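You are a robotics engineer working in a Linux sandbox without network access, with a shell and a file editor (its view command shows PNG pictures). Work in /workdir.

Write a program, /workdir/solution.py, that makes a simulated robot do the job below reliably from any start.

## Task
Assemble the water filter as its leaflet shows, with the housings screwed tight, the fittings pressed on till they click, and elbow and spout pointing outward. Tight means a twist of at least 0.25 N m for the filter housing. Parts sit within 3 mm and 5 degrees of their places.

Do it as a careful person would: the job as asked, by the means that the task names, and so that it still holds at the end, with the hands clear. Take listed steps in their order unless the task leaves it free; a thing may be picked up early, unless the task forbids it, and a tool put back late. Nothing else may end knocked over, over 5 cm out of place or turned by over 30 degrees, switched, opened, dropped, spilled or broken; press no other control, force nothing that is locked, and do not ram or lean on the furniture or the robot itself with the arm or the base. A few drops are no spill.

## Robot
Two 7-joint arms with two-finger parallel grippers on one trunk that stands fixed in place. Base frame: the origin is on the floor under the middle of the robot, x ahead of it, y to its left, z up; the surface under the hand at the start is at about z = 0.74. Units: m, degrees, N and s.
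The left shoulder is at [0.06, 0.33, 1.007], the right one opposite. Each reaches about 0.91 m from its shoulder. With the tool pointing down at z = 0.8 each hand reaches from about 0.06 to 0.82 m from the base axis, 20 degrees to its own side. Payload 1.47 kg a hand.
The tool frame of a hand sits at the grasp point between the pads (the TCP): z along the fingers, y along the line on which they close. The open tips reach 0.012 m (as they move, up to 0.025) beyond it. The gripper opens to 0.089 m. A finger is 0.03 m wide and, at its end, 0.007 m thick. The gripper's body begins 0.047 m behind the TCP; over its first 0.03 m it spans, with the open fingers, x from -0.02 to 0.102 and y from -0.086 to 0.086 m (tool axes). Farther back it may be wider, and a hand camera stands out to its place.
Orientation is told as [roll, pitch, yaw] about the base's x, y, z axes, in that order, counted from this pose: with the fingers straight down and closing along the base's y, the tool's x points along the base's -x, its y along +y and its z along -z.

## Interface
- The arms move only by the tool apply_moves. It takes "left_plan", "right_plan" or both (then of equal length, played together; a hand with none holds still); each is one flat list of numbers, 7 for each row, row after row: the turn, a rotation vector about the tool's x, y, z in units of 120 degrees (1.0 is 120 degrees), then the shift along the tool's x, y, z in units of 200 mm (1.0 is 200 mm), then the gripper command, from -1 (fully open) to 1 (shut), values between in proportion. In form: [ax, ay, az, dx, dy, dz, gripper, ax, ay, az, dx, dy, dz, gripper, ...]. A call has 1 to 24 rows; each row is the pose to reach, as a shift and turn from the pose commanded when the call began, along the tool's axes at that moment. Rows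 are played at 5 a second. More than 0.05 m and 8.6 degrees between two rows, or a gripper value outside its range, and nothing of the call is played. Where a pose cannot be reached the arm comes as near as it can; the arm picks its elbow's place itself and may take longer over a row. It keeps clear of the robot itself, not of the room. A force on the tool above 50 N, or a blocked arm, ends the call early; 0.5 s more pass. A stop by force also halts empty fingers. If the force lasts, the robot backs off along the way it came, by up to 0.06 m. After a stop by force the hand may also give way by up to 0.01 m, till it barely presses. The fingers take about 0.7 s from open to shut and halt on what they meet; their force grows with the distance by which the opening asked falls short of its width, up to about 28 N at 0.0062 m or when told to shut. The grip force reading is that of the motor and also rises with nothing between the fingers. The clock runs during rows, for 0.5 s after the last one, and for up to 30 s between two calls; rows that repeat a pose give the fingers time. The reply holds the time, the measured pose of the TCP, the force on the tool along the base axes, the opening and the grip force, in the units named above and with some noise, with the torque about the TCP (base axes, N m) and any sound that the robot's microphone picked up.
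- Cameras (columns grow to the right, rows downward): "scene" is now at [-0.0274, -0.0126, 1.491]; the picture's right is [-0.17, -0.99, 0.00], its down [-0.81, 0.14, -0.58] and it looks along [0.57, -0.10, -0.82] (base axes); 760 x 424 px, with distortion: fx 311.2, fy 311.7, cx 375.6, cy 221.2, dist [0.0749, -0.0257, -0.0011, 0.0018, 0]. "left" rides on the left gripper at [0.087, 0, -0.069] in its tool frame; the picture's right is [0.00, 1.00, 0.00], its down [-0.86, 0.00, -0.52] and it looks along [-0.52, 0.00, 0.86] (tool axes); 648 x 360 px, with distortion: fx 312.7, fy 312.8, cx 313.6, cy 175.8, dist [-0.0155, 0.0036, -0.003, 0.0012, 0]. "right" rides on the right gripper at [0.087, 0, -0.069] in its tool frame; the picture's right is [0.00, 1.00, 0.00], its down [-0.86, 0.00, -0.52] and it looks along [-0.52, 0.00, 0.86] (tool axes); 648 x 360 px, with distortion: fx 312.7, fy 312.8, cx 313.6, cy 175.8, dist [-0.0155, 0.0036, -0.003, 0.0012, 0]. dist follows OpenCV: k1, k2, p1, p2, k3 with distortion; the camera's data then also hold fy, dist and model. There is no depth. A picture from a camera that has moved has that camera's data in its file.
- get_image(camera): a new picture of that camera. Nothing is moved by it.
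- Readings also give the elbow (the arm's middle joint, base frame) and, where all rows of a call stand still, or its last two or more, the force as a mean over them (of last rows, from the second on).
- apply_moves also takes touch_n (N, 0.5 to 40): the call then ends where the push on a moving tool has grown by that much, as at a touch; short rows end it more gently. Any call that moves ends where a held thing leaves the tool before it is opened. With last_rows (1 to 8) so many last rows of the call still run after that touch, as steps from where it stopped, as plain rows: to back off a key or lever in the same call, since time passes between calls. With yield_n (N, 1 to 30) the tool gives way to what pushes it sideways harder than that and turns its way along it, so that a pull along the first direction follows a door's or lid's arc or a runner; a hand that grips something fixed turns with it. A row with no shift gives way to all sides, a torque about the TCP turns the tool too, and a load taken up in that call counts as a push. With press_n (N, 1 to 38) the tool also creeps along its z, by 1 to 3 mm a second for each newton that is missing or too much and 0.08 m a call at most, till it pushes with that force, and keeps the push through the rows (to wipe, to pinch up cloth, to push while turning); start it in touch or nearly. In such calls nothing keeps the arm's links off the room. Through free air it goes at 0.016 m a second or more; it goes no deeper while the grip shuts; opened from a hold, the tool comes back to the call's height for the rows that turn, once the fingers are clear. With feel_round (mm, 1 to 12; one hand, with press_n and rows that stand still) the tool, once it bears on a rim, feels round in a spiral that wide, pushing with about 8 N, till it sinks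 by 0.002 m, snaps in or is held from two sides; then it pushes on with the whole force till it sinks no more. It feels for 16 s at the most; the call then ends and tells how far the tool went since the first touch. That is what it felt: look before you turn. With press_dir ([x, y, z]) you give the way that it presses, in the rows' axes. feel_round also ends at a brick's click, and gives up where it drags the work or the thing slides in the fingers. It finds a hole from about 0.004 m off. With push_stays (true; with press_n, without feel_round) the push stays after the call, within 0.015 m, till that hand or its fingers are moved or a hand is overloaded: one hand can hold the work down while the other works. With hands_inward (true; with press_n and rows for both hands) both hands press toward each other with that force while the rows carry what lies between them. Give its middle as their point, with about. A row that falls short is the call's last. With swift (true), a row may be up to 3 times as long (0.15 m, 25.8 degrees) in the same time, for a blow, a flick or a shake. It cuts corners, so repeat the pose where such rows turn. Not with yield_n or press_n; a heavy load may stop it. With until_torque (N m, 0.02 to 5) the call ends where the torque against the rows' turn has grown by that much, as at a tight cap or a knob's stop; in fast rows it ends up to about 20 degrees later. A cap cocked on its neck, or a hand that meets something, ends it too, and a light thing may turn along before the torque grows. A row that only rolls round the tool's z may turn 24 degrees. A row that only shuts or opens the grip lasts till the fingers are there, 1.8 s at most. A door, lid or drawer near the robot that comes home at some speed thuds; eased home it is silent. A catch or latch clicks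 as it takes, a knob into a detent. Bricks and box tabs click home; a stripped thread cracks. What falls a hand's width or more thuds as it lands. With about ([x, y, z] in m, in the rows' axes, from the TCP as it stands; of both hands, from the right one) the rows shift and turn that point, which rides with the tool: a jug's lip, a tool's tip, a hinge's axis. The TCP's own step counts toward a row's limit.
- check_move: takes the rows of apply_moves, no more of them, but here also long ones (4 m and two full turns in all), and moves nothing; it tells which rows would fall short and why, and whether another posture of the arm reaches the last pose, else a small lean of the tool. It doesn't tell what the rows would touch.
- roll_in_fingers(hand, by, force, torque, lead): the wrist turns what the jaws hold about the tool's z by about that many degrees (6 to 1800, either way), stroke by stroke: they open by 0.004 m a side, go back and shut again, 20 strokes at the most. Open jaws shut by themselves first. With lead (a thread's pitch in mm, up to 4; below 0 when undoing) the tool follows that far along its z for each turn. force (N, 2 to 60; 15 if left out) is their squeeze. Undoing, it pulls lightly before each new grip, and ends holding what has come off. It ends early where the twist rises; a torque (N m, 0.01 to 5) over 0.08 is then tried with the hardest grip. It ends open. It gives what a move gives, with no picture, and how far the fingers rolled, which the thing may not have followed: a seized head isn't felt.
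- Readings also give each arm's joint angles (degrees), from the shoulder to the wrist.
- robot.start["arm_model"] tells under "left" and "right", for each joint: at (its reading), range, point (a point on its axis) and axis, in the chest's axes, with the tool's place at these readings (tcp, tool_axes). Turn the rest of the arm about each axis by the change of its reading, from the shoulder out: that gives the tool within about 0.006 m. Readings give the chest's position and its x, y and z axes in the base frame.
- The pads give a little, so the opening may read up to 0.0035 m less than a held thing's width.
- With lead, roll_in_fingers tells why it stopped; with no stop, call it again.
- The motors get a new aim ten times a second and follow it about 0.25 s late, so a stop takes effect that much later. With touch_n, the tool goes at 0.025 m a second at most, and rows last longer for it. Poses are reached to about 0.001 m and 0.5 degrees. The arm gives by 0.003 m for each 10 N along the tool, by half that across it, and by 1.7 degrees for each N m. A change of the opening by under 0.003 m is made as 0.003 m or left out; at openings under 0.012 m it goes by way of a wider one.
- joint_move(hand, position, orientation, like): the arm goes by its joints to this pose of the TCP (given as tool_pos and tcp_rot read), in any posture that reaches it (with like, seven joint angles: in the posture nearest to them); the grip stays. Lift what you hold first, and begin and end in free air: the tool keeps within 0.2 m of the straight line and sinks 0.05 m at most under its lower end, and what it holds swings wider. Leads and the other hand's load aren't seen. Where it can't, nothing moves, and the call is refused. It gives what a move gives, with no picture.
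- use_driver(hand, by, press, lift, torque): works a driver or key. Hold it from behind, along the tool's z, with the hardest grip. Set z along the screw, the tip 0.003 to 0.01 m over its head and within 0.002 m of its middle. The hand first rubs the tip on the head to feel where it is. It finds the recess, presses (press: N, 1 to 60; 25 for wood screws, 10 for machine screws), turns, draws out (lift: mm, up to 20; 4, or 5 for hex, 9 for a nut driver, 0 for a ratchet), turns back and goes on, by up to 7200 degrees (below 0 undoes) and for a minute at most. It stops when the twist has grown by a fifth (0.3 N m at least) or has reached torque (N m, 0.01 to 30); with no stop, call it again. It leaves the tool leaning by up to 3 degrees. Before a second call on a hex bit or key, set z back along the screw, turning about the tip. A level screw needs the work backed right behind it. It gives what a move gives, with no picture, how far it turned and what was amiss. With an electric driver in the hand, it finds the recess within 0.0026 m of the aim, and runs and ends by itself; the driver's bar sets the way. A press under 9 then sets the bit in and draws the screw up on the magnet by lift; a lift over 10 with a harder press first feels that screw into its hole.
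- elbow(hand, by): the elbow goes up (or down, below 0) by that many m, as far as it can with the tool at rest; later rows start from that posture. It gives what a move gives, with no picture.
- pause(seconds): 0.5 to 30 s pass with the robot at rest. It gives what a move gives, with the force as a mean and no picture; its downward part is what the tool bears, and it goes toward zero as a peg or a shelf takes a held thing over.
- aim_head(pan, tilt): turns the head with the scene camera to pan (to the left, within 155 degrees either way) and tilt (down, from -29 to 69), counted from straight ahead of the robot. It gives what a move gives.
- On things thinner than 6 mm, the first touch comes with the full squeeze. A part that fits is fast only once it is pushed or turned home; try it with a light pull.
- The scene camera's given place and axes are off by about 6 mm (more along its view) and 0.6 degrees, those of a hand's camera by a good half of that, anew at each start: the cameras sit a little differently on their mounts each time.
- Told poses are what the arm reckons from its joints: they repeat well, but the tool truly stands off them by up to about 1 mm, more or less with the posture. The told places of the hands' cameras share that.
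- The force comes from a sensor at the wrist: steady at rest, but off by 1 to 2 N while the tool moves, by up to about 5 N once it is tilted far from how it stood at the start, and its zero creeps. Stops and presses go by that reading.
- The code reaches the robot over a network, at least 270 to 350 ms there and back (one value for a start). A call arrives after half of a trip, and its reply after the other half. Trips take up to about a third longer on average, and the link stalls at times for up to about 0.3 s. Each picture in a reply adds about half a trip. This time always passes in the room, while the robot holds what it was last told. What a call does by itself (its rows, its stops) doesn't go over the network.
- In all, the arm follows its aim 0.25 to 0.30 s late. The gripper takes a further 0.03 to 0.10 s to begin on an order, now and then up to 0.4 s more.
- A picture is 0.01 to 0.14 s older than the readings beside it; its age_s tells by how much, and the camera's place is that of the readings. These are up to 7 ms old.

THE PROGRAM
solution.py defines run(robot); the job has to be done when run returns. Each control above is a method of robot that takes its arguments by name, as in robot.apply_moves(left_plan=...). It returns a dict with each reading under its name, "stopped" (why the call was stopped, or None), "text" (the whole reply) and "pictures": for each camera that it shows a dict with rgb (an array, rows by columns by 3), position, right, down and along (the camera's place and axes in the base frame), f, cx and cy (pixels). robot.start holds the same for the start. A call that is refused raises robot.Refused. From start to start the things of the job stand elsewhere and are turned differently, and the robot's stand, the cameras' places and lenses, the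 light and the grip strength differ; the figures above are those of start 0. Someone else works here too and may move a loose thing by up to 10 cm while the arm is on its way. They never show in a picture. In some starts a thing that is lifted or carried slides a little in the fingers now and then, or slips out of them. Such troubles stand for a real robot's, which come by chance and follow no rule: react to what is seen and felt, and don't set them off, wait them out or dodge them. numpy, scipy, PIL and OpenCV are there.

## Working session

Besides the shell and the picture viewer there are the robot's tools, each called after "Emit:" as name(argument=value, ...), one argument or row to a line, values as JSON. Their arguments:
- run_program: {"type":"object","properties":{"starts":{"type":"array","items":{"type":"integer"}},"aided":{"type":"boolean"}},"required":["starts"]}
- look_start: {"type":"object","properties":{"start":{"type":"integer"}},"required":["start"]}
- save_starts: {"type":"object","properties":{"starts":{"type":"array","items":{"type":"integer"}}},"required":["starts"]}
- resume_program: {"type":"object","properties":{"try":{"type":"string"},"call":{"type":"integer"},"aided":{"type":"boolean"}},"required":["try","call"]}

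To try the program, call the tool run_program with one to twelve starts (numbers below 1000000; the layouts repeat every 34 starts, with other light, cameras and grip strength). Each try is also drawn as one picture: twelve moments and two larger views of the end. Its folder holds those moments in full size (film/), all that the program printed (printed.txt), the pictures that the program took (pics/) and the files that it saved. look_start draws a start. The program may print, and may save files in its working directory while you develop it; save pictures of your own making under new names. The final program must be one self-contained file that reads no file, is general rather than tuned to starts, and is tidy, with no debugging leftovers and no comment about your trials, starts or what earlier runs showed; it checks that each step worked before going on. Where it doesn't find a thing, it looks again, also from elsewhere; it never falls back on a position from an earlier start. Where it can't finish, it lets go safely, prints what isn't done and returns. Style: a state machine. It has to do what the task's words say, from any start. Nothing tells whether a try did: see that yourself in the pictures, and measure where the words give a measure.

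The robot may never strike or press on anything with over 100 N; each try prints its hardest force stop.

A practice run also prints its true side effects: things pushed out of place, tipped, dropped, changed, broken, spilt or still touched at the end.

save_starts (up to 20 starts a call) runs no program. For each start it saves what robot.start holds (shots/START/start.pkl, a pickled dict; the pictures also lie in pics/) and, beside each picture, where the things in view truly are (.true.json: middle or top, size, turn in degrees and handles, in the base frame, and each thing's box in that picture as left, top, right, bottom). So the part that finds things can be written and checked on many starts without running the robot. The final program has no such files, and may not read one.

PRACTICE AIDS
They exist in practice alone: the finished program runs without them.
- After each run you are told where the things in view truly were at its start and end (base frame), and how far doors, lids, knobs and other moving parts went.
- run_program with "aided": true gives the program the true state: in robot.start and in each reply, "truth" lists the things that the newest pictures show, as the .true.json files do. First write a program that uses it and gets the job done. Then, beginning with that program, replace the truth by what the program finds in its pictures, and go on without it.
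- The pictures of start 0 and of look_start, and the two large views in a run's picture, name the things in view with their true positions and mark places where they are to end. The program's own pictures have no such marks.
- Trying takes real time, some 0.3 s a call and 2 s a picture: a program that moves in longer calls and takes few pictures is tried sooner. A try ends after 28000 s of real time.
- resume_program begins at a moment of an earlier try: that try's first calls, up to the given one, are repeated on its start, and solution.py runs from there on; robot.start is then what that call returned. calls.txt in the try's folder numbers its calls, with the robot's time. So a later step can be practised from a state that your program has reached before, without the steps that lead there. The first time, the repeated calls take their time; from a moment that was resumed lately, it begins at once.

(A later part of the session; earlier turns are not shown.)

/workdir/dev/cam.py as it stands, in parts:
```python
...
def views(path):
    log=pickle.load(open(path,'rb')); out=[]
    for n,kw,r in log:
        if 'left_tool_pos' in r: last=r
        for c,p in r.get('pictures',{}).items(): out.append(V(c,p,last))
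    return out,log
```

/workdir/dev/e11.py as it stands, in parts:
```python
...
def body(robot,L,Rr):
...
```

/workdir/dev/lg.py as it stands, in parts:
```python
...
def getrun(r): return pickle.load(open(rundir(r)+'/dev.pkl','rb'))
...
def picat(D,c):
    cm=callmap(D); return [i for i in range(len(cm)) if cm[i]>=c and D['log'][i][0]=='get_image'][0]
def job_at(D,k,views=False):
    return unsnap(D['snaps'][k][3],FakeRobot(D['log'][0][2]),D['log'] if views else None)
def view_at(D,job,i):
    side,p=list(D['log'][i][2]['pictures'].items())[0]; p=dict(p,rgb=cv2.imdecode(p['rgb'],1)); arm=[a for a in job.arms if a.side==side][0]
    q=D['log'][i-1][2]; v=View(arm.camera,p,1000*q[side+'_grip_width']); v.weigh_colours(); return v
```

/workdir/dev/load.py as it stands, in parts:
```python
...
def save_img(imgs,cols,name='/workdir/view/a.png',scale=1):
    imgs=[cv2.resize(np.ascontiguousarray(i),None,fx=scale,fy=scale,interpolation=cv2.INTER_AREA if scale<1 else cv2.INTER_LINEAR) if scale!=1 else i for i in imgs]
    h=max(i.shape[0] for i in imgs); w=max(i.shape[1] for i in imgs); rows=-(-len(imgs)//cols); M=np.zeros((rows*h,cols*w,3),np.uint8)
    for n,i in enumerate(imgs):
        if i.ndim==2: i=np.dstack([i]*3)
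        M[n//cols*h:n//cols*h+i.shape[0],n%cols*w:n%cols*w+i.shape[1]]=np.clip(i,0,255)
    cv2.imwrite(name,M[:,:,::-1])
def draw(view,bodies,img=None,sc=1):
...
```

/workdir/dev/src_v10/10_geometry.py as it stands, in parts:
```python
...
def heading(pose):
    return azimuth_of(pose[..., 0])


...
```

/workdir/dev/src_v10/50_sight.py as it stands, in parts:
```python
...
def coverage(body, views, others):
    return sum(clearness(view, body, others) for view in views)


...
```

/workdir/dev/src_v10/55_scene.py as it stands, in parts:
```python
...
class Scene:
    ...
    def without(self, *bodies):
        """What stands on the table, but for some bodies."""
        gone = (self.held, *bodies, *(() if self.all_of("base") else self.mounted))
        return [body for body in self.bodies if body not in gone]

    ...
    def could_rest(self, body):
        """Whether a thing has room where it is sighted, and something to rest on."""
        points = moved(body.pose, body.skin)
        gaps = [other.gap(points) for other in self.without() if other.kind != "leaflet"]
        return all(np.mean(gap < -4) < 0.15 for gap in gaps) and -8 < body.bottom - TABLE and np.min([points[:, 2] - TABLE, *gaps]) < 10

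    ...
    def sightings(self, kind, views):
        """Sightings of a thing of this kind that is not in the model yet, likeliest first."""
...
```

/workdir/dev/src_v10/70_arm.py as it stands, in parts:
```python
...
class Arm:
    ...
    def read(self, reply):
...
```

```bash
cd /workdir; cat dev/wrap.py; grep -n "" runs/039_start261/trace.txt | cut -c1-220 | tail -90
```

```text
# ======== development wrapper (not part of the final program) ========
import pickle, time, io, os, sys, traceback, base64, zlib
np.set_printoptions(precision=1, suppress=True, linewidth=200)
DEV = dict(calls=0, t=0.0, log=[], snaps=[], pics=0, truth=None, notes=[])
T0 = time.time()
class Spy:
    def __init__(s, robot): s.r = robot; s.start = robot.start; s.Refused = robot.Refused; s.note('start', {}, robot.start)
    def note(s, n, kw, r):
        DEV['t'] = r.get('time_s', DEV['t'])
        if r.get('truth') is not None and n == 'get_image': DEV['truth'] = r['truth']
        q = dict(r)
        if q.get('pictures'): q['pictures'] = {k: dict(p, rgb=cv2.imencode('.png', np.ascontiguousarray(p['rgb']), [cv2.IMWRITE_PNG_COMPRESSION, 1])[1]) for k, p in q['pictures'].items() if k != 'scene'}
        DEV['log'].append((n, kw, q))
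        extra = [l[:150] for l in r.get('text', '').split('\n') if n not in ('get_image', 'start') and not l.startswith(('left_', 'right_', 'chest', 'head', 'time', 'left joints', 'right joints', 'stops so', 'truth', 'hardest'))]
        if extra: print('     !', DEV['calls'], n, {k: v for k, v in kw.items() if 'plan' not in k and k not in ('like', 'position', 'orientation', 'press_dir')}, [e.split('; the commanded')[0] for e in extra])
    def __getattr__(s, n):
        f = getattr(s.r, n)
        def g(**kw):
            try: r = f(**kw)
            except s.Refused as e:
                DEV['log'].append((n, kw, str(e))); print('     ! REFUSED', n, e); raise
            DEV['calls'] += 1; s.note(n, kw, r); return r
        return g
class _P(pickle.Pickler):
    def persistent_id(s, o):
        if isinstance(o, Spy): return ('robot',)
        if isinstance(o, View): return ('view', o.number, o.side, o.opening, o.camera, o.nudge)
        if isinstance(o, Step): return ('step', [*STEPS, ONTO_STUD].index(o))
        if isinstance(o, Body): return None
        if isinstance(o, np.ndarray) and o.size > 200:
            for k, v in SKINS.items():
                if o is v: return ('skin', k)
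            if o.shape == (360, 648): return ('none',)
        if isinstance(o, list):
            for k, v in SHAPES.items():
                if o is v: return ('shape', k)
        if isinstance(o, type) and o.__module__ == Job.__module__ and o.__name__ in globals(): return ('class', o.__name__)
def snap(job):
    b = io.BytesIO(); _P(b, 2).dump(job); return b.getvalue()
def unsnap(data, robot, log=None):
    class U(pickle.Unpickler):
        def persistent_load(s, p):
            if p[0] == 'robot': return robot
            if p[0] == 'view': return ('VIEW',) + tuple(p[1:])
            if p[0] == 'step': return [*STEPS, ONTO_STUD][p[1]]
            if p[0] == 'skin': return SKINS[p[1]]
            if p[0] == 'shape': return SHAPES[p[1]]
            if p[0] == 'class': return globals()[p[1]]
    job = U(io.BytesIO(data)).load()
    pics = job.lenses
    for arm in job.arms: arm.camera.maps = Camera(dict(pics[arm.side], rgb=np.zeros((360, 648, 3), np.uint8))).maps
    views, job.views = job.views, []
    if log is not None:
        for _, number, side, opening, camera, *nudge in views:
            p = dict(log[number][2]['pictures'][side]); p['rgb'] = cv2.imdecode(p['rgb'], 1)
            v = View(camera, p, opening); v.number, v.side, v.nudge = number, side, (nudge or [np.eye(4)])[0]
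            if camera.wood is not None: v.weigh_colours()
            job.views.append(v)
    return job
def _patch(owner, name):
    def deco(w):
        old = getattr(owner, name) if owner else globals()[name]
        @functools.wraps(old)
        def new(*a, **k): return w(old, *a, **k)
        setattr(owner, name, new) if owner else globals().__setitem__(name, new)
    return deco
@_patch(Arm, 'look')
def _(old, arm):
    v = old(arm); v.number, v.side = len(DEV['log']) - 1, arm.side; return v
def _state(name):
    @_patch(Job, name)
    def _(old, job):
        DEV['snaps'].append((name, DEV['calls'], len(DEV['log']), snap(job))); t = time.process_time()
        a, k = job.arm, job.task
        if name in ('reach', 'carry') and (name == 'reach' or k.plan.pick is None):
            print('== %s %s %s cost %.1f lean %s/%.0f w%.0f at %s tilt %.0f' % (k.arm.side, k.body.kind, 'step %d' % [*STEPS, ONTO_STUD].index(k.step) if k.step else 'ASIDE %s tilt %.0f' % (k.goal[:3, 3], tilt(k.goal)), k.plan.cost,
                  '%.0f' % (180 - tilt(k.plan.pick.tool)) if k.plan.pick else '-', 180 - tilt(k.plan.place.tool), k.plan.grasp.width, k.body.centre, tilt(k.body.pose)))
        extra = ''
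        if name == 'decide' and job.scene.all_of('base') and job.open_steps() and job.open_steps()[0].stage > globals().get('LAST_STAGE', 9): return job.finish
        if name == 'decide' and (DEV['t'] > globals().get('CAP', 2600) or time.time() - T0 > globals().get('REAL_CAP', 3300)): DEV['notes'].append('CAP'); return job.finish
        if name == 'decide' and 'ON_DECIDE' in globals(): ON_DECIDE(job)
        if name == 'withdraw': extra = 'turned %.0f' % job.screwing.turned; DEV['notes'].append('T%.0f/%.2f' % (job.screwing.turned, a.torque[2]))
        if name in ('lay_down', 'give_up'): DEV['notes'].append(name)
        if name in ('press', 'release'): extra = 'height %.1f F %s' % (job.height(), a.force - job.idle_force)
        if name in ('carry', 'release'): extra += ' w %.1f' % a.width
        if name in ('hunt', 'give_up'): extra = 'missing %s' % job.scene.missing()
        print('%6.0f s call %d snap %d %s %s' % (DEV['t'], DEV['calls'], len(DEV['snaps']) - 1, name, extra))
        try: return old(job)
        finally:
            if time.process_time() - t > 6: print('     cpu %.0f s' % (time.process_time() - t))
for _n in 'survey hunt inspect decide replan reach shove grasp carry align insert press release tamp check straddle stroke tighten withdraw recover lay_down give_up finish'.split(): _state(_n)
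LAST = dict(support=0, match=0)
@_patch(None, 'fit_edges')
def _(old, body, *a, **k):
    before, c = body.pose, body.centre; s = old(body, *a, **k); LAST.setdefault('all', []).append(s); LAST.update(support=s, before=before, after=body.pose, shift=body.centre - c); return s
@_patch(None, 'sighting')
def _(old, *a, **k):
    o = old(*a, **k); LAST['match'] = o.match; return o
def _true(body):
    names = {'base': 'base', 'knob': 'knob', 'gauge': 'gauge'}
    c = [t for t in DEV['truth'] or [] if body.kind in t['name'] and 'centre' in t and not (body.kind != 'plug' and 'plug' in t['name'])]
    if not c: return ''
    t = min(c, key=lambda t: norm(1000 * np.array(t['centre']) - body.centre))
    return 'truth-est %s tilt %s/%.0f' % (1000 * np.array(t['centre']) - body.centre, t['tilt'], tilt(body.pose))
@_patch(Scene, 'confirm')
def _(old, scene, body, view, *a):
    LAST['all'] = []; before, c = body.pose, body.centre; r = old(scene, body, view, *a)
    print('     confirm', body.kind, r, 'sup %.2f match %.2f' % (max(LAST['all']), LAST['match']), body.centre - c, rotation_vector(body.pose @ inverse(before)), _true(body)); return r
@_patch(Scene, 'sight_base')
def _(old, scene, view, seat, *but):
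    LAST['support'] = -1; r = old(scene, view, seat, *but)
    if LAST['support'] < 0: print('     base not in view'); return r
    print('     base sup %.2f' % LAST['support'], ((LAST['after'] - LAST['before']) @ seat)[:3, 3], np.round(rotation_vector(LAST['after'] @ inverse(LAST['before'])), 2).tolist(), _true(scene.base)); return r
@_patch(Scene, 'sight_held')
def _(old, scene, view, tool, in_hand):
    LAST['all'] = []; r = old(scene, view, tool, in_hand); m = scene.held.middle
    print('     held sup', ' '.join('%.2f' % x for x in LAST['all']), 'SLID' if r[1] else '', *(['NONE'] if r[0] is None else [point_of(r[0], m) - point_of(in_hand, m), rotation_vector(r[0] @ inverse(in_hand)), _true(scene.held.at(tool @ r[0]))]), 'log', view.number); return r
@_patch(Scene, 'find')
def _(old, scene, kind, views):
    r = old(scene, kind, views)
    if not r or DEV['snaps'][-1][0] != 'survey': print('     find', kind, r, scene.bodies[-1].centre if r else np.ravel(scene.hints[kind]).astype(int), 'sup %.2f match %.2f' % (LAST['support'], LAST['match']), _true(scene.bodies[-1]) if r else '')
    return r
@_patch(Arm, 'follow')
def _(old, arm, poses, **o):
    p = arm.pose; r = old(arm, poses, **o)
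    if 'until_torque' in o or 'press_n' in o or DEV['snaps'][-1][0] == 'tighten': print('     %s' % {k: v for k, v in o.items() if k != 'press_dir'}, 'turned %.0f' % (90 - heading(arm.pose @ inverse(p) @ turn(Z, 90))), 'moved', arm.pose[:3, 3] - p[:3, 3], 'F', arm.force, 'Tz %.2f' % arm.torque[2], 'w %.1f' % arm.width)
    return r
@_patch(Planner, 'route')
def _(old, planner, goal, spheres, room, loaded):
    r = old(planner, goal, spheres, room, loaded)
    if r is None or len(r) > 1: print('     route room', room, None if r is None else len(r))
    return r
SEATS = {'sealing ring': [(x, 32, 778) for x in (-87, 0, 87)], 'sediment cartridge': [(-87, 32, 826)], 'carbon cartridge': [(0, 32, 826)], 'resin cartridge': [(87, 32, 826)],
         'cartridge plug': [(x, 32, 879) for x in (-87, 0, 87)], 'filter housing': [(x, 32, 843) for x in (-87, 0, 87)], 'pressure gauge': [(-40, -50, 793)], 'flow knob': [(35, -50, 788)], 'inlet elbow': [(-117, -50, 792)]}
def verdict(truth):
    base = [t for t in truth or [] if t['name'] == 'filter base']
    if not base: return 'no truth'
    B = shift(*(1000 * np.array(base[0]['centre'][:2])), 0) @ turn(Z, base[0]['yaw']); out = []
    for name, seats in SEATS.items():
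        P = [(point_of(inverse(B), 1000 * np.array(t['centre'])), t) for t in truth if t['name'] == name]
        for s in seats:
            d, t = min(((norm(p - s), t) for p, t in P), key=lambda x: x[0], default=(999, None))
            if d > 2.6 or min(t['tilt'], 180 - t['tilt']) > 3: out.append('%s %.0f' % (name.split()[0 if 'cartridge' in name[4:] else 1], d))
            elif 'elbow' in name: out.append('(elbow yaw %.0f)' % wrapped(t['yaw'] - base[0]['yaw'] - 180))
    return ' '.join(out)
def run(robot):
    t0 = time.time(); spy = Spy(robot); real_out, sys.stdout = sys.stdout, open('trace.txt', 'w', buffering=1); end = ''
    try:
        if 'RESUME' in globals():
            name, data = RESUME; job = unsnap(zlib.decompress(base64.b64decode(data)), spy); DEV['calls'] = RESUME_CALL
            for arm in job.arms:
                if arm.side + '_tcp_rot' in robot.start: arm.read(robot.start)
        else:
            name, job = 'survey', Job(spy)
            job.lenses = {k: {a: b for a, b in p.items() if a != 'rgb'} for k, p in robot.start['pictures'].items()}
            for v, a in zip(job.views, job.arms): v.number, v.side = 0, a.side
        if 'TWEAK' in globals(): TWEAK(job)
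        job.run(getattr(job, name))
        if robot.start.get('truth') is not None and 'LAST_STAGE' not in globals():
            end = verdict(robot.get_image(camera='scene').get('truth'))
    except Exception: traceback.print_exc(file=sys.stdout); end = 'CRASH ' + traceback.format_exc()[-300:]
    finally:
        print('VERDICT', end, DEV['notes']); sys.stdout.close(); sys.stdout = real_out; lines = open('trace.txt').read().split('\n')
        pickle.dump(DEV, open('dev.pkl', 'wb'))
        print('%d mishaps;' % sum(l.startswith('While') for l in lines), [l[:40] for l in lines if l.startswith(('Not done', 'The filter'))], [n for n in DEV['notes'] if n[:4] in ('FAIL', 'CAP')], end, 'real %.0f s, sim %.0f s' % (time.time() - t0, DEV['t']))
246:     route room 35 3
247:     find spout False [] sup 0.09 match 0.11 
248:     cpu 12 s
249:  1070 s call 415 snap 114 decide 
250:  1070 s call 415 snap 115 hunt missing ['spout']
251:     find spout False [961 475 776 409 374 812] sup 0.13 match 0.57 
252:     cpu 13 s
253:  1101 s call 424 snap 116 decide 
254:  1101 s call 424 snap 117 hunt missing ['spout']
255:     find spout False [] sup 0.24 match 0.13 
256:     cpu 16 s
257:  1129 s call 434 snap 118 decide 
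258:  1129 s call 434 snap 119 hunt missing ['spout']
259:     find spout False [] sup 0.24 match -0.07 
260:     cpu 17 s
261:  1160 s call 443 snap 120 decide 
262:  1160 s call 443 snap 121 hunt missing ['spout']
263:     route room 35 3
264:     find spout False [] sup 0.12 match 0.07 
265:     cpu 17 s
266:  1198 s call 458 snap 122 decide 
267:  1198 s call 458 snap 123 hunt missing ['spout']
268:     find spout False [] sup 0.16 match 0.00 
269:     cpu 18 s
270:  1234 s call 469 snap 124 decide 
271:  1234 s call 469 snap 125 hunt missing ['spout']
272:     find spout False [] sup 0.25 match 0.03 
273:     cpu 16 s
274:  1263 s call 478 snap 126 decide 
275:  1263 s call 478 snap 127 inspect 
276:  1263 s call 478 snap 128 decide 
277:  1263 s call 478 snap 129 decide 
278:     cpu 21 s
279:  1263 s call 478 snap 130 decide 
280:  1263 s call 478 snap 131 hunt missing ['spout board', 'spout']
281:     find spout board True [ 513.7 -308.4  757. ] sup 0.19 match 0.24 
282:     find spout True [548.8 -57.8 854.3] sup 0.13 match 0.01 
283:  1309 s call 487 snap 132 decide 
284:     cpu 11 s
285:== left spout step 15 cost 8.8 lean 35/0 w12 at [548.8 -57.8 854.3] tilt 35
286:  1309 s call 487 snap 133 reach 
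287:     confirm spout True sup 0.53 match 0.09 [-2.7  0.8  0.8] [ 0.4  0.2 -0.2] 
288:  1333 s call 492 snap 134 grasp 
289:  1344 s call 496 snap 135 carry  w 11.9
290:     route room 35 2
291:DROP spout at [ 572.5  -67.8 1000.6]
292:While in 'carry': DROPPED spout
293:  1354 s call 500 snap 136 recover 
294:  1356 s call 501 snap 137 decide 
295:  1356 s call 501 snap 138 hunt missing ['spout board', 'spout']
296:     find spout board True [ 514.4 -310.6  757. ] sup 0.09 match 0.39 
297:     find spout False [] sup 0.45 match 0.04 
298:     cpu 9 s
299:  1368 s call 510 snap 139 decide 
300:  1368 s call 510 snap 140 hunt missing ['spout']
301:     route room 35 2
302:     find spout False [] sup 0.20 match 0.08 
303:     cpu 13 s
304:  1393 s call 521 snap 141 decide 
305:  1393 s call 521 snap 142 hunt missing ['spout']
306:     find spout False [] sup 0.19 match 0.07 
307:     cpu 14 s
308:  1416 s call 530 snap 143 decide 
309:  1416 s call 530 snap 144 hunt missing ['spout']
310:     find spout False [] sup 0.17 match 0.01 
311:     cpu 16 s
312:  1443 s call 539 snap 145 decide 
313:  1443 s call 539 snap 146 hunt missing ['spout']
314:     route room 35 2
315:     find spout False [] sup 0.22 match 0.11 
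316:     cpu 18 s
317:  1474 s call 549 snap 147 decide 
318:  1474 s call 549 snap 148 hunt missing ['spout']
319:     find spout False [] sup 0.22 match 0.11 
320:     cpu 14 s
321:  1504 s call 559 snap 149 decide 
322:  1504 s call 559 snap 150 hunt missing ['spout']
323:     find spout False [] sup 0.22 match -0.06 
324:     cpu 17 s
325:  1529 s call 568 snap 151 decide 
326:  1529 s call 568 snap 152 hunt missing ['spout']
327:     find spout False [] sup 0.12 match 0.15 
328:     cpu 18 s
329:  1557 s call 577 snap 153 decide 
330:  1557 s call 577 snap 154 hunt missing ['spout']
331:     find spout False [] sup 0.31 match 0.09 
332:     cpu 15 s
333:  1586 s call 586 snap 156 finish 
334:Not done: gauge (stage 8), spout (stage 7)
335:VERDICT ring 212 ring 219 ring 257 sediment 322 carbon 351 resin 481 plug 147 plug 168 plug 223 gauge 183 elbow 349 ['CAP']
```

```bash
cd /workdir; sed -n 125,175p runs/039_start261/trace.txt | cut -c1-200; cat src/20_shapes.py | sed -n 60,191p
```

```text
     cpu 36 s
   436 s call 198 snap 58 decide 
   436 s call 198 snap 59 hunt missing ['spout board', 'spout']
     find spout board True [ 514.8 -307.1  757. ] sup 0.00 match 0.00 
     find spout True [ 661.2 -143.7  754.5] sup 0.38 match 0.25 
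     cpu 6 s
   481 s call 207 snap 60 decide 
     cpu 16 s
== right spout step 16 cost 12.5 lean 26/60 w12 at [ 661.2 -143.7  754.5] tilt 85
   481 s call 207 snap 61 reach 
     route room 35 2
     confirm spout True sup 0.49 match 0.38 [-0.7 -1.3 -0. ] [-0.1 -0.1  0.7] 
   513 s call 212 snap 62 grasp 
   524 s call 216 snap 63 carry  w 11.9
   532 s call 218 snap 64 align 
     held sup 0.57 0.49  [-0.1 -0.  -0.2] [ 0.1 -0.1 -0.1]  log 222
     base sup 0.56 [-1.1  1.9  0.4] [-0.06, 0.0, -0.11] truth-est [ 0.3 -2.2  0. ] tilt 0/0
     held sup 0.53 0.41  [-0.5 -0.1 -0.3] [ 0.1 -0.1 -0. ]  log 226
     base sup 0.62 [ 0.  -0.7  0.4] [-0.1, 0.07, 0.24] truth-est [ 0.3 -1.5  0. ] tilt 0/0
   542 s call 226 snap 65 insert 
     ! 227 apply_moves {'touch_n': 4} ['stopped in row 15 (right hand): the force on the tool changed by as much as was asked']
   546 s call 227 snap 66 release height -0.2 F [-0.5  0.1  0.3] w 11.9
   549 s call 229 snap 67 check 
     base sup 0.60 [-0.4 -0.7  0.6] [-0.13, -0.04, -0.22] truth-est [ 0.3 -2.   0. ] tilt 0/0
     confirm spout True sup 0.31 match 0.06 [0.1 0.6 0. ] [-0.   0.  -0.6] 
   550 s call 231 snap 68 decide 
== right spout step 15 cost 1.4 lean 15/15 w12 at [609.5 -92.7 866.1] tilt 0
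   550 s call 231 snap 69 reach 
     route room 35 3
     confirm spout False sup 0.22 match -0.01 [0. 0. 0.] [ 0. -0.  0.] 
While in 'reach': things near the spout are not where they were
   564 s call 238 snap 70 recover 
   567 s call 239 snap 71 decide 
   567 s call 239 snap 72 hunt missing ['spout board', 'spout']
     route room 35 4
     find spout board True [ 516.1 -307.2  757. ] sup 0.00 match -0.03 
     find spout False [] sup 0.17 match 0.01 
     cpu 12 s
   586 s call 251 snap 73 decide 
   586 s call 251 snap 74 hunt missing ['spout']
     route room 35 2
     find spout False [] sup 0.18 match -0.07 
     cpu 11 s
   614 s call 262 snap 75 decide 
   614 s call 262 snap 76 hunt missing ['spout']
     find spout False [ 804 -141  816] sup 0.14 match 0.22 
     cpu 12 s
   641 s call 272 snap 77 decide 
   641 s call 272 snap 78 hunt missing ['spout']
     find spout False [538 230 855] sup 0.44 match 0.08 
     cpu 9 s
    else:
        points = grid(*map(steps, solid.half))
        points = points[np.isclose(np.abs(points), solid.half).any(1)]
    return moved(solid.pose, points)


def hull(solid):
    """Points that span a solid, in the frame of its body."""
    if solid.is_round:
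        return moved(solid.pose, np.vstack([circle(24) + Z, circle(24) - Z]) * solid.half)
    return moved(solid.pose, grid(*[np.linspace(-half, half, 2 + int(half / 25)) for half in solid.half]))


def outline(solid, eye, spacing):
    """Points and directions of the edges that a solid may show to an eye, in its body's frame."""
    def steps(half):
        count = max(1, min(40, int(2 * half / spacing)))
        return ((np.arange(count) + 0.5) / count * 2 - 1) * half

    eye, pieces = point_of(inverse(solid.pose), eye), []
    if solid.is_round:
        radius, height = solid.half[0], solid.half[2]
        if height > 1:
            aside = np.degrees(np.arccos(min(1, radius / max(norm(eye[:2]), 1e-6))))
            for angle in azimuth_of(eye) + np.array([-aside, aside]):
                pieces.append((moved(turn(Z, angle), grid([radius], [0], steps(height))), Z))
        for r, z in itertools.product({radius, solid.bore} - {0}, (-height, height)):
            ring = circle(int(np.clip(2 * np.pi * r / spacing, 6, 60)))
            pieces.append((ring * r + z * Z, np.cross(Z, ring)))
    else:
        for axis in range(3):
            spans = [steps(half) if i == axis else (-half, half) for i, half in enumerate(solid.half)]
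            pieces.append((grid(*spans), np.eye(3)[axis]))
    points = np.vstack([points for points, _ in pieces])
    ways = np.vstack([np.broadcast_to(way, points.shape) for points, way in pieces])
    return moved(solid.pose, points), ways @ solid.pose[:3, :3].T


BASE_TOP = 36.0
COLLARS = [(-87, 32), (0, 32), (87, 32)]
STUDS = {"elbow": (-105, -50), "gauge": (-40, -50), "knob": (35, -50), "spout": (105, -50)}
STUD_HEIGHT = 14.0
SPOUT_HOLDER = shift(-10, -74, 8)
SPOUT_BEND = [rod(6, -6, 6, "chrome", shift(35, 0, 135) @ turn(Y, angle) @ shift(-35)) for angle in range(9, 180, 18)]

SHAPES = {
    "ring": [rod(28.4, 0, 5.4, "red", bore=23.7)],
    "sediment": [rod(18.8, 0, 100, "white")],
    "carbon": [rod(18.8, 0, 100, "black")],
    "resin": [rod(18.8, 0, 100, "orange")],
    "plug": [rod(17.7, 12, 16.2, "green"), rod(4.7, 0, 12, "green"), rod(7.6, 16.2, 30, "green")],
    "housing": [rod(26.1, 0, 93, "glass"), rod(28, 93, 115, "blue"), rod(26, 115, 124, "glass")],
    "gauge": [rod(17, 34, 34.3, "white"), rod(17, 21, 34, "chrome"), rod(8, 0, 21, "chrome")],
    "knob": [rod(13.7, 0, 24, "blue"), rod(4.5, -0.15, 0.05, "black")],
    "elbow": [rod(10, 0, 32, "grey"), rod(7.5, 6, 34, "grey", shift(z=23) @ turn(Y, 90))],
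    "spout": [rod(6, 30, 135, "chrome"), rod(10, 0, 30, "chrome"), *SPOUT_BEND, rod(6, 123, 135, "chrome", shift(70))],
    "base": [slab(279, 149, 0, BASE_TOP, "white"),
             *[rod(22.4, BASE_TOP, BASE_TOP + 19.3, "white", shift(*at), bore=20) for at in COLLARS],
             *[rod(17, BASE_TOP, BASE_TOP + 0.1, colour, shift(*at)) for colour, at in zip(("black", "orange"), COLLARS[1:])],
             *[rod(5, BASE_TOP, BASE_TOP + 26, "white", shift(*at)) for at in COLLARS],
             *[rod(radius, BASE_TOP, BASE_TOP + STUD_HEIGHT, "chrome", shift(*at))
               for radius, at in zip((4.5, 3.5, 4, 5), STUDS.values())]],
    "ring board": [slab(269, 239, 0, 8, "teal"), slab(32, 180, 8, 22, "teal", shift(-4.5)),
                   *[slab(7, 60, 8, 16, "teal", shift(x, y)) for x in (-104, -76) for y in (-87, 0, 87)]],
    "spout board": [slab(269, 239, 0, 8, "teal"), rod(13.7, 0, 26, "teal", SPOUT_HOLDER, bore=10.1),
                    *[rod(4, 8, 20, "teal", shift(-95, y)) for y in (-70, 0, 70)]],
    "leaflet": [slab(3, 430, 0, 318, "paper", turn(Y, 31.5)), slab(166, 430, 0, 2, "paper", shift(83))],
}
# From close up, a housing also shows its collars, its inner wall and the edges of its far side.
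CLOSE_UPS = {"housing": [rod(26.1, 13, 87, "clear"), rod(27.3, 0, 13, "clear"), rod(23.3, 0, 120, "clear"),
                         rod(27.3, 87, 120, "clear"), rod(24, 123.9, 124, "clear"), rod(28.1, 93, 115, "blue", bore=27)]}
FURNISHINGS = ("leaflet", "base", "ring board", "spout board")
FLAT, FREE = np.array([1.0, 1, 0, 0, 0, 1]), np.ones(6)


def whole_skin(solids):
    return np.vstack([skin(solid, 6 if max(solid.half) < 100 else 25) for solid in solids])


SKINS = {kind: whole_skin(solids) for kind, solids in SHAPES.items()}


class Body:
    """A thing in the robot's model of the table.  `freedom` tells along and about which axes
    its pose may be uncertain."""

    def __init__(self, kind, pose, solids=None, freedom=FREE):
        self.kind, self.pose = kind, pose
        self.freedom = FLAT if kind in FURNISHINGS else freedom
        self.solids = solids or SHAPES[kind]
        self.skin = whole_skin(self.solids) if solids else SKINS[kind]
        self.middle, self.half = (self.skin.max(0) + self.skin.min(0)) / 2, np.ptp(self.skin, axis=0) / 2
        self.reach = norm(self.skin - self.middle).max()

    def at(self, pose, freedom=None):
        """A copy of the body at another pose."""
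        other = copy.copy(self)
        other.pose, other.freedom = pose, self.freedom if freedom is None else freedom
        return other

    @property
    def centre(self):
        return point_of(self.pose, self.middle)

    @property
    def bottom(self):
        return moved(self.pose, self.skin)[:, 2].min()

    def faces(self, end):
        """Which points of the skin look along the body's axis, or against it."""
        return self.gap(moved(self.pose, self.skin + end * Z)) > 0.3

    def gap(self, points):
        return np.min([gap_to(solid, self.pose, points) for solid in self.solids], 0)

    def ball_gaps(self, balls, far):
        """The gap to each of an array of balls; those that are surely far off count as `far`."""
        boxed = np.abs((balls[..., :3] - self.centre) @ self.pose[:3, :3]) - self.half
        near = (boxed < (balls[..., 3:] + far)).all(-1)
        gaps = np.full(near.shape, float(far))
        gaps[near] = np.minimum(self.gap(balls[near][:, :3]) - balls[near][:, 3], far)
        return gaps

    def hides(self, eye, points):
        """Which of the points the body hides from an eye."""
        rays, hidden = unit(points - eye), np.zeros(len(points), bool)
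        near = norm(np.cross(rays, self.centre - eye)) < self.reach + 3
        if near.any():
            entry = np.min([ray_entry(solid._replace(half=solid.half - 0.1, bore=solid.bore and solid.bore + 0.1),
                                      self.pose, eye, rays[near]) for solid in self.solids if solid.colour != "clear"], 0)
            hidden[near] = entry < norm(points[near] - eye) - 0.3
        return hidden
```

```bash
cd /workdir; export OMP_NUM_THREADS=1 OPENBLAS_NUM_THREADS=1; cat > dev/h8.py <<'E'
exec(open('/workdir/dev/lg.py').read())
D=getrun('039_start261')
job=job_at(D,69); S=job.scene; sp=job.task.body
i=picat(D,236); v=view_at(D,job,i); imgs=[draw(v,[sp],sc=1),v.rgb]
for k in (73,75,77):
    job=job_at(D,k,True); S=job.scene
    print(k,len(job.views),[b.kind for b in S.bodies])
    for f in list(S.sightings('spout',job.views))[:3]:
        print('   sup %.2f match %.2f merit %.2f'%(f.support,f.match,f.merit),f.body.centre,'head',heading(f.body.pose),'true',sp.centre,heading(sp.pose),'rest',S.could_rest(f.body),coverage(f.body,job.views,S.without()))
    if k==73: imgs+=[draw(v,[sp]) for v in job.views[:2]]
save_img(imgs,2)
E
time python dev/h8.py; grep -h "confirm spout" runs/039_start*/trace.txt | awk '{print $3,$5,$7}' | sort | tr '\n' ';'
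```

```text
73 3 ['leaflet', 'base', 'ring board', 'ring', 'ring', 'ring', 'plug', 'plug', 'plug', 'sediment', 'carbon', 'housing', 'housing', 'housing', 'knob', 'gauge', 'elbow', 'resin', 'spout board']
   sup 0.46 match 0.06 merit 0.10 [ 567.4 -114.5  865.7] head -109.91093458071296 true [609.5 -92.7 866.1] -15.984073080323821 rest True 0.34660776658047787
   sup 0.20 match 0.03 merit 0.03 [ 470.3 -380.5  836.2] head 177.0008509376176 true [609.5 -92.7 866.1] -15.984073080323821 rest True 2.930358949217813
   sup 0.16 match -0.02 merit 0.02 [ 410.2 -267.6  831.9] head 66.00862199990755 true [609.5 -92.7 866.1] -15.984073080323821 rest False 2.2968899838823806
75 6 ['leaflet', 'base', 'ring board', 'ring', 'ring', 'ring', 'plug', 'plug', 'plug', 'sediment', 'carbon', 'housing', 'housing', 'housing', 'knob', 'gauge', 'elbow', 'resin', 'spout board']
   sup 0.46 match 0.06 merit 0.10 [ 567.4 -114.5  865.7] head -109.91093458071296 true [609.5 -92.7 866.1] -15.984073080323821 rest True 0.34660776658047787
   sup 0.16 match -0.01 merit 0.02 [ 471.5 -379.9  836.2] head 178.21192370880533 true [609.5 -92.7 866.1] -15.984073080323821 rest True 5.573991247861179
   sup 0.16 match -0.01 merit 0.02 [ 463.5 -358.7  822. ] head 166.07595568471876 true [609.5 -92.7 866.1] -15.984073080323821 rest True 5.782294487771037
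77 9 ['leaflet', 'base', 'ring board', 'ring', 'ring', 'ring', 'plug', 'plug', 'plug', 'sediment', 'carbon', 'housing', 'housing', 'housing', 'knob', 'gauge', 'elbow', 'resin', 'spout board']
   sup 0.46 match 0.06 merit 0.10 [ 567.4 -114.5  865.7] head -109.91093458071296 true [609.5 -92.7 866.1] -15.984073080323821 rest True 0.34660776658047787
   sup 0.15 match -0.05 merit 0.02 [ 472.4 -380.8  836.2] head 178.05662895383642 true [609.5 -92.7 866.1] -15.984073080323821 rest True 8.397311705901739
   sup 0.19 match -0.02 merit 0.02 [ 571.4 -396.3  757.7] head 87.87888016845628 true [609.5 -92.7 866.1] -15.984073080323821 rest True 9.158423372265226
False 0.08 -0.14;False 0.17 -0.09;False 0.18 0.00;False 0.22 -0.01;False 0.22 -0.03;True 0.25 -0.04;True 0.26 -0.04;True 0.30 -0.05;True 0.31 0.06;True 0.35 -0.02;True 0.38 0.08;True 0.41 0.42;True 0.41 0.48;True 0.42 -0.00;True 0.43 0.02;True 0.45 0.28;True 0.47 0.35;True 0.48 0.56;True 0.49 0.25;True 0.49 0.38;True 0.50 0.05;True 0.50 0.08;True 0.51 0.11;True 0.51 0.59;True 0.52 0.01;True 0.52 0.13;True 0.52 0.31;True 0.52 0.62;True 0.53 0.09;True 0.53 0.14;True 0.53 0.24;True 0.53 0.28;True 0.53 0.38;True 0.54 0.39;True 0.54 0.43;True 0.55 0.00;True 0.55 0.15;True 0.55 0.34;True 0.55 0.51;True 0.55 0.60;True 0.57 0.57;True 0.57 0.63;True 0.58 0.07;True 0.58 0.38;True 0.58 0.61;True 0.59 0.54;True 0.60 0.14;True 0.61 0.46;True 0.61 0.52;True 0.61 0.59;True 0.61 0.65;True 0.62 0.00;True 0.62 0.47;True 0.63 0.38;True 0.63 0.58;True 0.64 0.41;True 0.64 0.60;True 0.65 0.23;True 0.67 0.58;True 0.67 0.65;True 0.69 0.47;True 0.71 0.53;True 0.78 0.60;
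real	0m29.075s
user	0m28.299s
sys	0m0.680s
```

View /workdir/view/a.png

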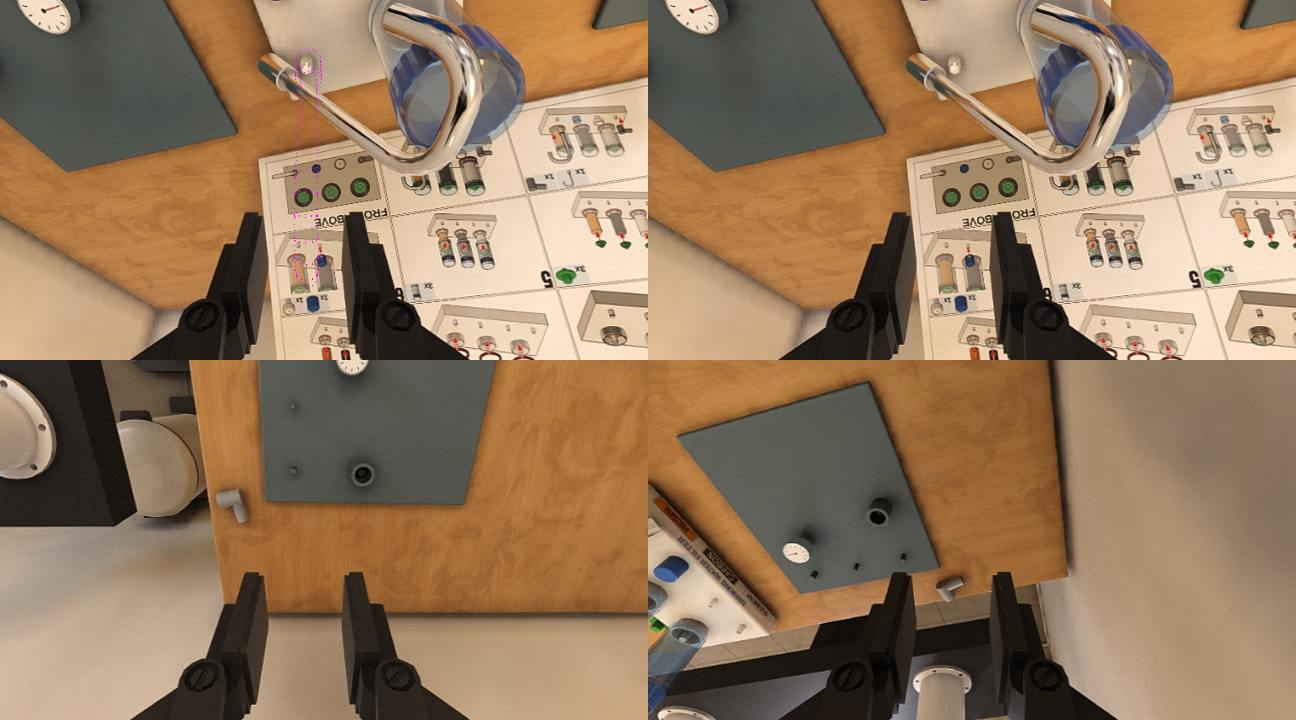

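```bash
cd /workdir; dev/build.sh final; python - <<'E'
import ast,re,collections
src=open('solution.py').read(); t=ast.parse(src)
defs=[]
for n in ast.walk(t):
    if isinstance(n,(ast.FunctionDef,ast.ClassDef)): defs.append(n.name)
for n in t.body:
    if isinstance(n,ast.Assign):
        for x in ast.walk(n.targets[0]):
            if isinstance(x,ast.Name): defs.append(x.id)
    if isinstance(n,(ast.Import,ast.ImportFrom)): defs+= [a.asname or a.name for a in n.names]
use=collections.Counter()
for n in ast.walk(t):
    if isinstance(n,ast.Name) and isinstance(n.ctx,ast.Load): use[n.id]+=1
    if isinstance(n,ast.Attribute) and isinstance(n.ctx,ast.Load): use[n.attr]+=1
print('unused',[d for d in defs if not use[d] and not d.startswith('__')])
attrs={n.attr for n in ast.walk(t) if isinstance(n,ast.Attribute) and isinstance(n.ctx,ast.Store)}
print('attrs never read',[a for a in attrs if not use[a]])
for f in ast.walk(t):
    if isinstance(f,ast.FunctionDef):
        st={n.id for n in ast.walk(f) if isinstance(n,ast.Name) and isinstance(n.ctx,ast.Store)}|{a.arg for a in f.args.args}
        ld={n.id for n in ast.walk(f) if isinstance(n,ast.Name) and isinstance(n.ctx,ast.Load)}
        u=[x for x in st-ld if x not in('_','self')]
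        if u: print(f.name,u)
print('longest',max(map(len,src.split('\n'))))
print([l for l in src.split('\n') if re.search(r'open\(|pickle|truth|trial|debug|TODO|print\(|\bstart \d',l)])
E
cat src/60_grasps.py src/70_arm.py
```

```text
2642 solution.py
unused []
attrs never read []
longest 141
['                print(f"While in \'{state.__name__}\': {mishap}")', '        print("Not done: " + ", ".join(undone) if undone else "The filter is assembled.")']


# --------------------------------------------------------------------------------------------
# Ways to hold each part, and the places where the parts belong
# --------------------------------------------------------------------------------------------

# A hold is a line on the part that comes between the pads.  `sides` are the turns of the tool, from
# pointing down the part's axis, at which the pads fit it.  A round part needs just one of them.
Hold = namedtuple("Hold", "start end width sides cost")
Grasp = namedtuple("Grasp", "tool width opening cost")  # the tool's pose in the frame of the part

HOVER = 60.0  # how far the hand stands back before and after a grasp
ROUND, FLANKS, FRONTS, ENDS = turn(Z, [0]), turn(Z, [0, 180]), turn(Z, [90, 270]), turn(X, [90, 270])
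ALL_SIDES = turn(Z, np.arange(0, 360, 45))
CARTRIDGE_HOLDS = [Hold((0, 0, 0), (0, 0, 100), 37.6, ROUND, 0)]
HOLDS = {
    "sediment": CARTRIDGE_HOLDS, "carbon": CARTRIDGE_HOLDS, "resin": CARTRIDGE_HOLDS,
    "plug": [Hold((0, 0, 16.2), (0, 0, 30), 15.5, ROUND, 0), Hold((0, 0, 11), (0, 0, 17), 35.4, ROUND, 2)],
    "housing": [Hold((0, 0, 94), (0, 0, 116), 56, ROUND, 0), Hold((0, 0, 15), (0, 0, 93), 55.5, ROUND, 1)],
    "gauge": [Hold((0, 0, 21), (0, 0, 34), 34, ROUND, 0)],
    "knob": [Hold((0, 0, 0), (0, 0, 24), 27.5, ROUND, 0)],
    "elbow": [Hold((0, 0, 0), (0, 0, 32), 20, FLANKS, 0), Hold((12, 0, 16), (12, 0, 30), 44, FRONTS, 0.5),
              Hold((-8, 0, 16), (8, 0, 16), 32, ENDS, 1)],
    "spout": [Hold((0, 0, 112), (6, 0, 156), 12, FLANKS, 0), Hold((0, 0, 72), (0, 0, 135), 12, ALL_SIDES, 1.5),
              Hold((0, 0, 32), (0, 0, 72), 12, FRONTS, 2.5), Hold((0, 0, 0), (0, 0, 30), 20, FRONTS, 3)],
}


@dataclass(eq=False)
class Step:
    """A part of the leaflet's stage, and its pose on the base.  The hand stops at some heights
    over that pose to look, and may let go where no more than `slack` is left to drop."""
    stage: int
    kind: str
    seat: np.ndarray
    stops: tuple
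    slack: float = 0.0


STEPS = [
    *[Step(2, "ring", shift(*at, BASE_TOP), (46, 30), 21) for at in COLLARS],
    *[Step(3, kind, shift(*at, BASE_TOP), (50, 32)) for kind, at in zip(CARTRIDGES, COLLARS)],
    *[Step(4, "plug", shift(*at, BASE_TOP + 88), (36, 18), 4) for at in COLLARS],
    *[Step(5, "housing", shift(*at, BASE_TOP + 11), (125, 20)) for at in COLLARS],
    *[Step(6, kind, shift(*STUDS[kind], BASE_TOP), (38, 20)) for kind in ("gauge", "knob")],
    Step(7, "elbow", shift(*STUDS["elbow"], BASE_TOP) @ turn(Z, 180), (38, 20)),
    Step(7, "spout", shift(*STUDS["spout"], BASE_TOP), (38, 20)),
]
# The spout cannot stand by itself.  To be taken from the top again, it is set loosely on its stud.
ONTO_STUD = Step(0, "spout", shift(*STUDS["spout"], BASE_TOP + 1.5), (38, 20))
FITTINGS = tuple(STUDS)
THREAD_DEPTH, THREAD_PITCH = 6.0, 2.0
END_FOR_END = shift(z=124) @ turn(X, 180)  # turns a housing over
TAMP_OPENING, TAMP_DRAG = 49, 6.0
RING_CAUGHT = [turn(Z, azimuth) @ shift(z=13.5) @ turn(X, lean) @ shift(z=-2.7) for azimuth in range(0, 360, 60) for lean in (13.5, 23)]


def ring_grasps():
    """The soft ring is taken by its wall, so that it stays round.  The hand may lean outward
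    about the edge of the inner finger."""
    tool = shift(y=4.6, z=tip_depth(9)) @ TOOL_DOWN
    return [Grasp(shift(y=18.4, z=1) @ turn(X, -lean) @ tool @ turn(Z, roll), 9, opening, cost + lean / 16)
            for lean in (0, 8, 16) for roll in (0, 180) for opening, cost in ((18, 0), (15, 1))]


@functools.cache
def grasps_of(kind):
    """All grasps that put enough of a hold between the pads, leave the rest of the part free, and
    let the fingers be drawn clear of it."""
    if kind == "ring":
        return ring_grasps()
    body, found = Body(kind, np.eye(4)), []
    points = np.vstack([skin(solid, 3) for solid in body.solids])
    for hold in HOLDS[kind]:
        length, tip = int(norm(np.subtract(hold.end, hold.start))), tip_depth(hold.width)
        line = np.linspace(hold.start, hold.end, length + 1)
        anchors = line[[length // 2]] if length < 25 else line[np.linspace(8, length - 8, 1 + length // 16).astype(int)]
        for anchor, side, lean, across, depth in itertools.product(anchors, hold.sides, range(-165, 181, 15),
                                                                   (0, -6, 6, -11, 11), (1.5, 4, 7, 11, 17)):
            tool = frame(origin=anchor) @ side @ turn(Y, lean) @ TOOL_DOWN @ shift(-across, 0, depth - tip)
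            x, _, z = moved(inverse(tool), line).T
            contact = np.count_nonzero((np.abs(x) < 13.5) & (z < tip - 1.5) & (z > tip - 34))
            x, y, z = moved(inverse(tool), points).T
            fouled = np.any((np.abs(x) < 16.5) & ((z < tip + 1.5) & (np.abs(y) > hold.width / 2 + 0.6) | (z < 30 - HOVER)))
            if contact > 5 and not fouled and body.ball_gaps(placed_balls(tool, palm_balls(hold.width + 6)), 1).min() > 0:
                cost = hold.cost + 14 / min(contact, 26) + abs(across) / 16 + 1.5 / depth
                found += [Grasp(tool, hold.width, hold.width + 20, cost), Grasp(tool, hold.width, hold.width + 10, cost + 1)]
    return found


def seat_spins(step):
    """The turns in which a part may go to its place.  A loose spout must not point at the housing."""
    if step is ONTO_STUD:
        return turn(Z, np.arange(-210, 61, 15))
    spins = turn(Z, np.zeros(1) if step.kind in SIDED else np.arange(0, 360, 15))
    if step.kind in CARTRIDGES:
        return np.concatenate([spins, spins @ shift(z=2 * Body(step.kind, np.eye(4)).middle[2]) @ turn(X, 180)])
    return spins


def lowered(body, poses):
    """Poses shifted so that the body's middle is over the origin and its lowest point at zero."""
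    poses = frame(origin=-point_of(poses, body.middle)) @ poses
    return raised(poses, -moved(poses, body.skin)[..., 2].min(1))


def stances(body):
    """The ways in which a part can rest, the most upright first, each as a stack of lowered poses
    that differ in heading."""
    for lean in sorted({lean for lean in REST_TILTS.get(body.kind, (0, 90)) if lean <= 90}):
        poses = turn(Y, lean) @ turn(Z, (0,) if lean == 0 else (90, 270) if body.kind in SIDED else (0, 180))
        if lean == 0 and body.kind in CARTRIDGES:
            poses = np.concatenate([poses, turn(X, 180) @ poses])
        yield lowered(body, (turn(Z, np.arange(0, 360, 30))[:, None] @ poses).reshape(-1, 4, 4))


def rest_slack(kind):
    """How far over the table a part may be when the fingers that set it down touch first."""
    return 8.0 if kind == "ring" else 1.5


def load_balls(kind, in_hand):
    """A held part as balls in the frame of the tool."""
    return balls(moved(in_hand, np.vstack([skin(solid, 12) for solid in SHAPES[kind]])), 2)


# --------------------------------------------------------------------------------------------
# Driving the robot
# --------------------------------------------------------------------------------------------

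class Mishap(Exception):
    """Something did not go as planned."""


def difference(a, b):
    """The distance and the angle between two poses."""
    return norm(a[:3, 3] - b[:3, 3]), norm(rotation_vector(a @ inverse(b)))


def within(a, b, distance, angle):
    return np.all(np.less(difference(a, b), (distance, angle)))


class Arm:
    """One arm with its gripper and its camera, and their latest readings."""

    def __init__(self, robot, side):
        self.robot, self.side, self.sign, self.other = robot, side, 1 if side == "left" else -1, None
        self.chain, self.camera = Chain(robot.start, side), Camera(robot.start["pictures"][side])
        self.parked = self.posture(shift(270, self.sign * 370, 1130) @ turn(Z, -self.sign * 70) @ TOOL_DOWN)
        self.opening, self.clicked = FULL_OPENING, False
        self.read(robot.start)

    def posture(self, tool):
        return self.chain.solve(tool[None])[0][0]

    def read(self, reply):
        def reading(name):
            return np.array(reply.get(f"{self.side}_{name}", reply[f"{self.side}_contact_force"]), float)

        rotation = Rotation.from_euler("xyz", reading("tcp_rot"), degrees=True).as_matrix()
        self.pose = frame(rotation, 1000 * reading("tool_pos")) @ TOOL_DOWN
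        self.joints, self.width = reading("joint angles"), 1000 * float(reading("grip_width"))
        self.force, self.torque = reading("mean force"), reading("wrist_torque")
        self.stopped = reply.get("stopped")
        self.clicked |= any(line.startswith("heard") and ("snap" in line or "click" in line)
                            for line in reply.get("text", "").splitlines())

    def call(self, control, **arguments):
        """Runs a control of the robot.  A stop that was not asked for is a mishap."""
        self.read(getattr(self.robot, control)(**arguments))
        if self.stopped and any(sign in self.stopped for sign in ("left the tool", "blocked", "its limit")):
            raise Mishap(self.stopped.split(": ")[-1].split(";")[0])

    def rest(self, seconds=0.5):
        self.call("pause", seconds=seconds)

    def look(self):
        self.rest()
        view = View(self.camera, self.robot.get_image(camera=self.side)["pictures"][self.side], self.width)
        if self.camera.wood is not None:
            view.weigh_colours()
        return view

    def follow(self, poses, **options):
        """Plays rows through some tool poses.  False if it was stopped on the way."""
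        origin = self.pose
        for first in range(0, len(poses), 24):
            steps = inverse(origin) @ np.array(poses[first:first + 24])
            grip = np.full(len(steps), np.clip(1 - 2 * self.opening / FULL_OPENING, -1, 1))
            rows = np.c_[rotation_vector(steps) / 120, steps[:, :3, 3] / 200, grip]
            self.call("apply_moves", **{f"{self.side}_plan": rows.ravel().tolist()}, **options)
            if self.stopped:
                return False
            origin = origin @ steps[-1]
        return True

    def move(self, goal):
        count = int(1 + np.max(np.divide(difference(goal, self.pose), (15, 5))))
        self.follow(blend(self.pose, goal, np.arange(1, count + 1) / count))

    def feel(self, goal, force, pace=5.0):
        """Goes straight to a pose and slows down before it.  False if it met something first."""
        length = max(difference(goal, self.pose)[0], 0.1)
        left = np.r_[np.arange(0, 8, 1.6), np.arange(8, length, pace)]
        return self.follow(blend(self.pose, goal, 1 - left[left < length][::-1] / length), touch_n=force)

    def push_down(self, force, rows, **options):
        self.follow([self.pose] * rows, press_n=force, press_dir=(-self.pose[2, :3]).tolist(), **options)

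    def unload(self, idle_force):
        """Gives way until the hand bears no more than it does in free air."""
        for _ in range(3):
            if norm(self.force - idle_force) > 4:
                self.follow([frame(origin=0.3 * (self.force - idle_force)) @ self.pose] * 2)

    def twist_about(self, point):
        """The torque on the hand about the vertical through a point, in N m."""
        return self.torque[2] + np.cross(self.pose[:3, 3] - point, self.force)[2] / 1000

    def set_opening(self, opening):
        if opening != self.opening:
            self.opening = opening
            self.follow([self.pose])

    def way_to(self, joints):
        """The tool poses on the straight line of the joints to a posture."""
        return self.chain.forward(np.linspace(self.joints, joints, 2 + int(np.abs(joints - self.joints).max() / 2)))[0][1:]

    def swing_to(self, joints):
        way = self.way_to(joints)
        orientation = Rotation.from_matrix((way[-1] @ TOOL_DOWN)[:3, :3]).as_euler("xyz", degrees=True)
        try:
            self.call("joint_move", hand=self.side, position=(way[-1, :3, 3] / 1000).tolist(),
                      orientation=orientation.tolist(), like=joints.tolist())
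        except self.robot.Refused:
            self.follow(way)
```

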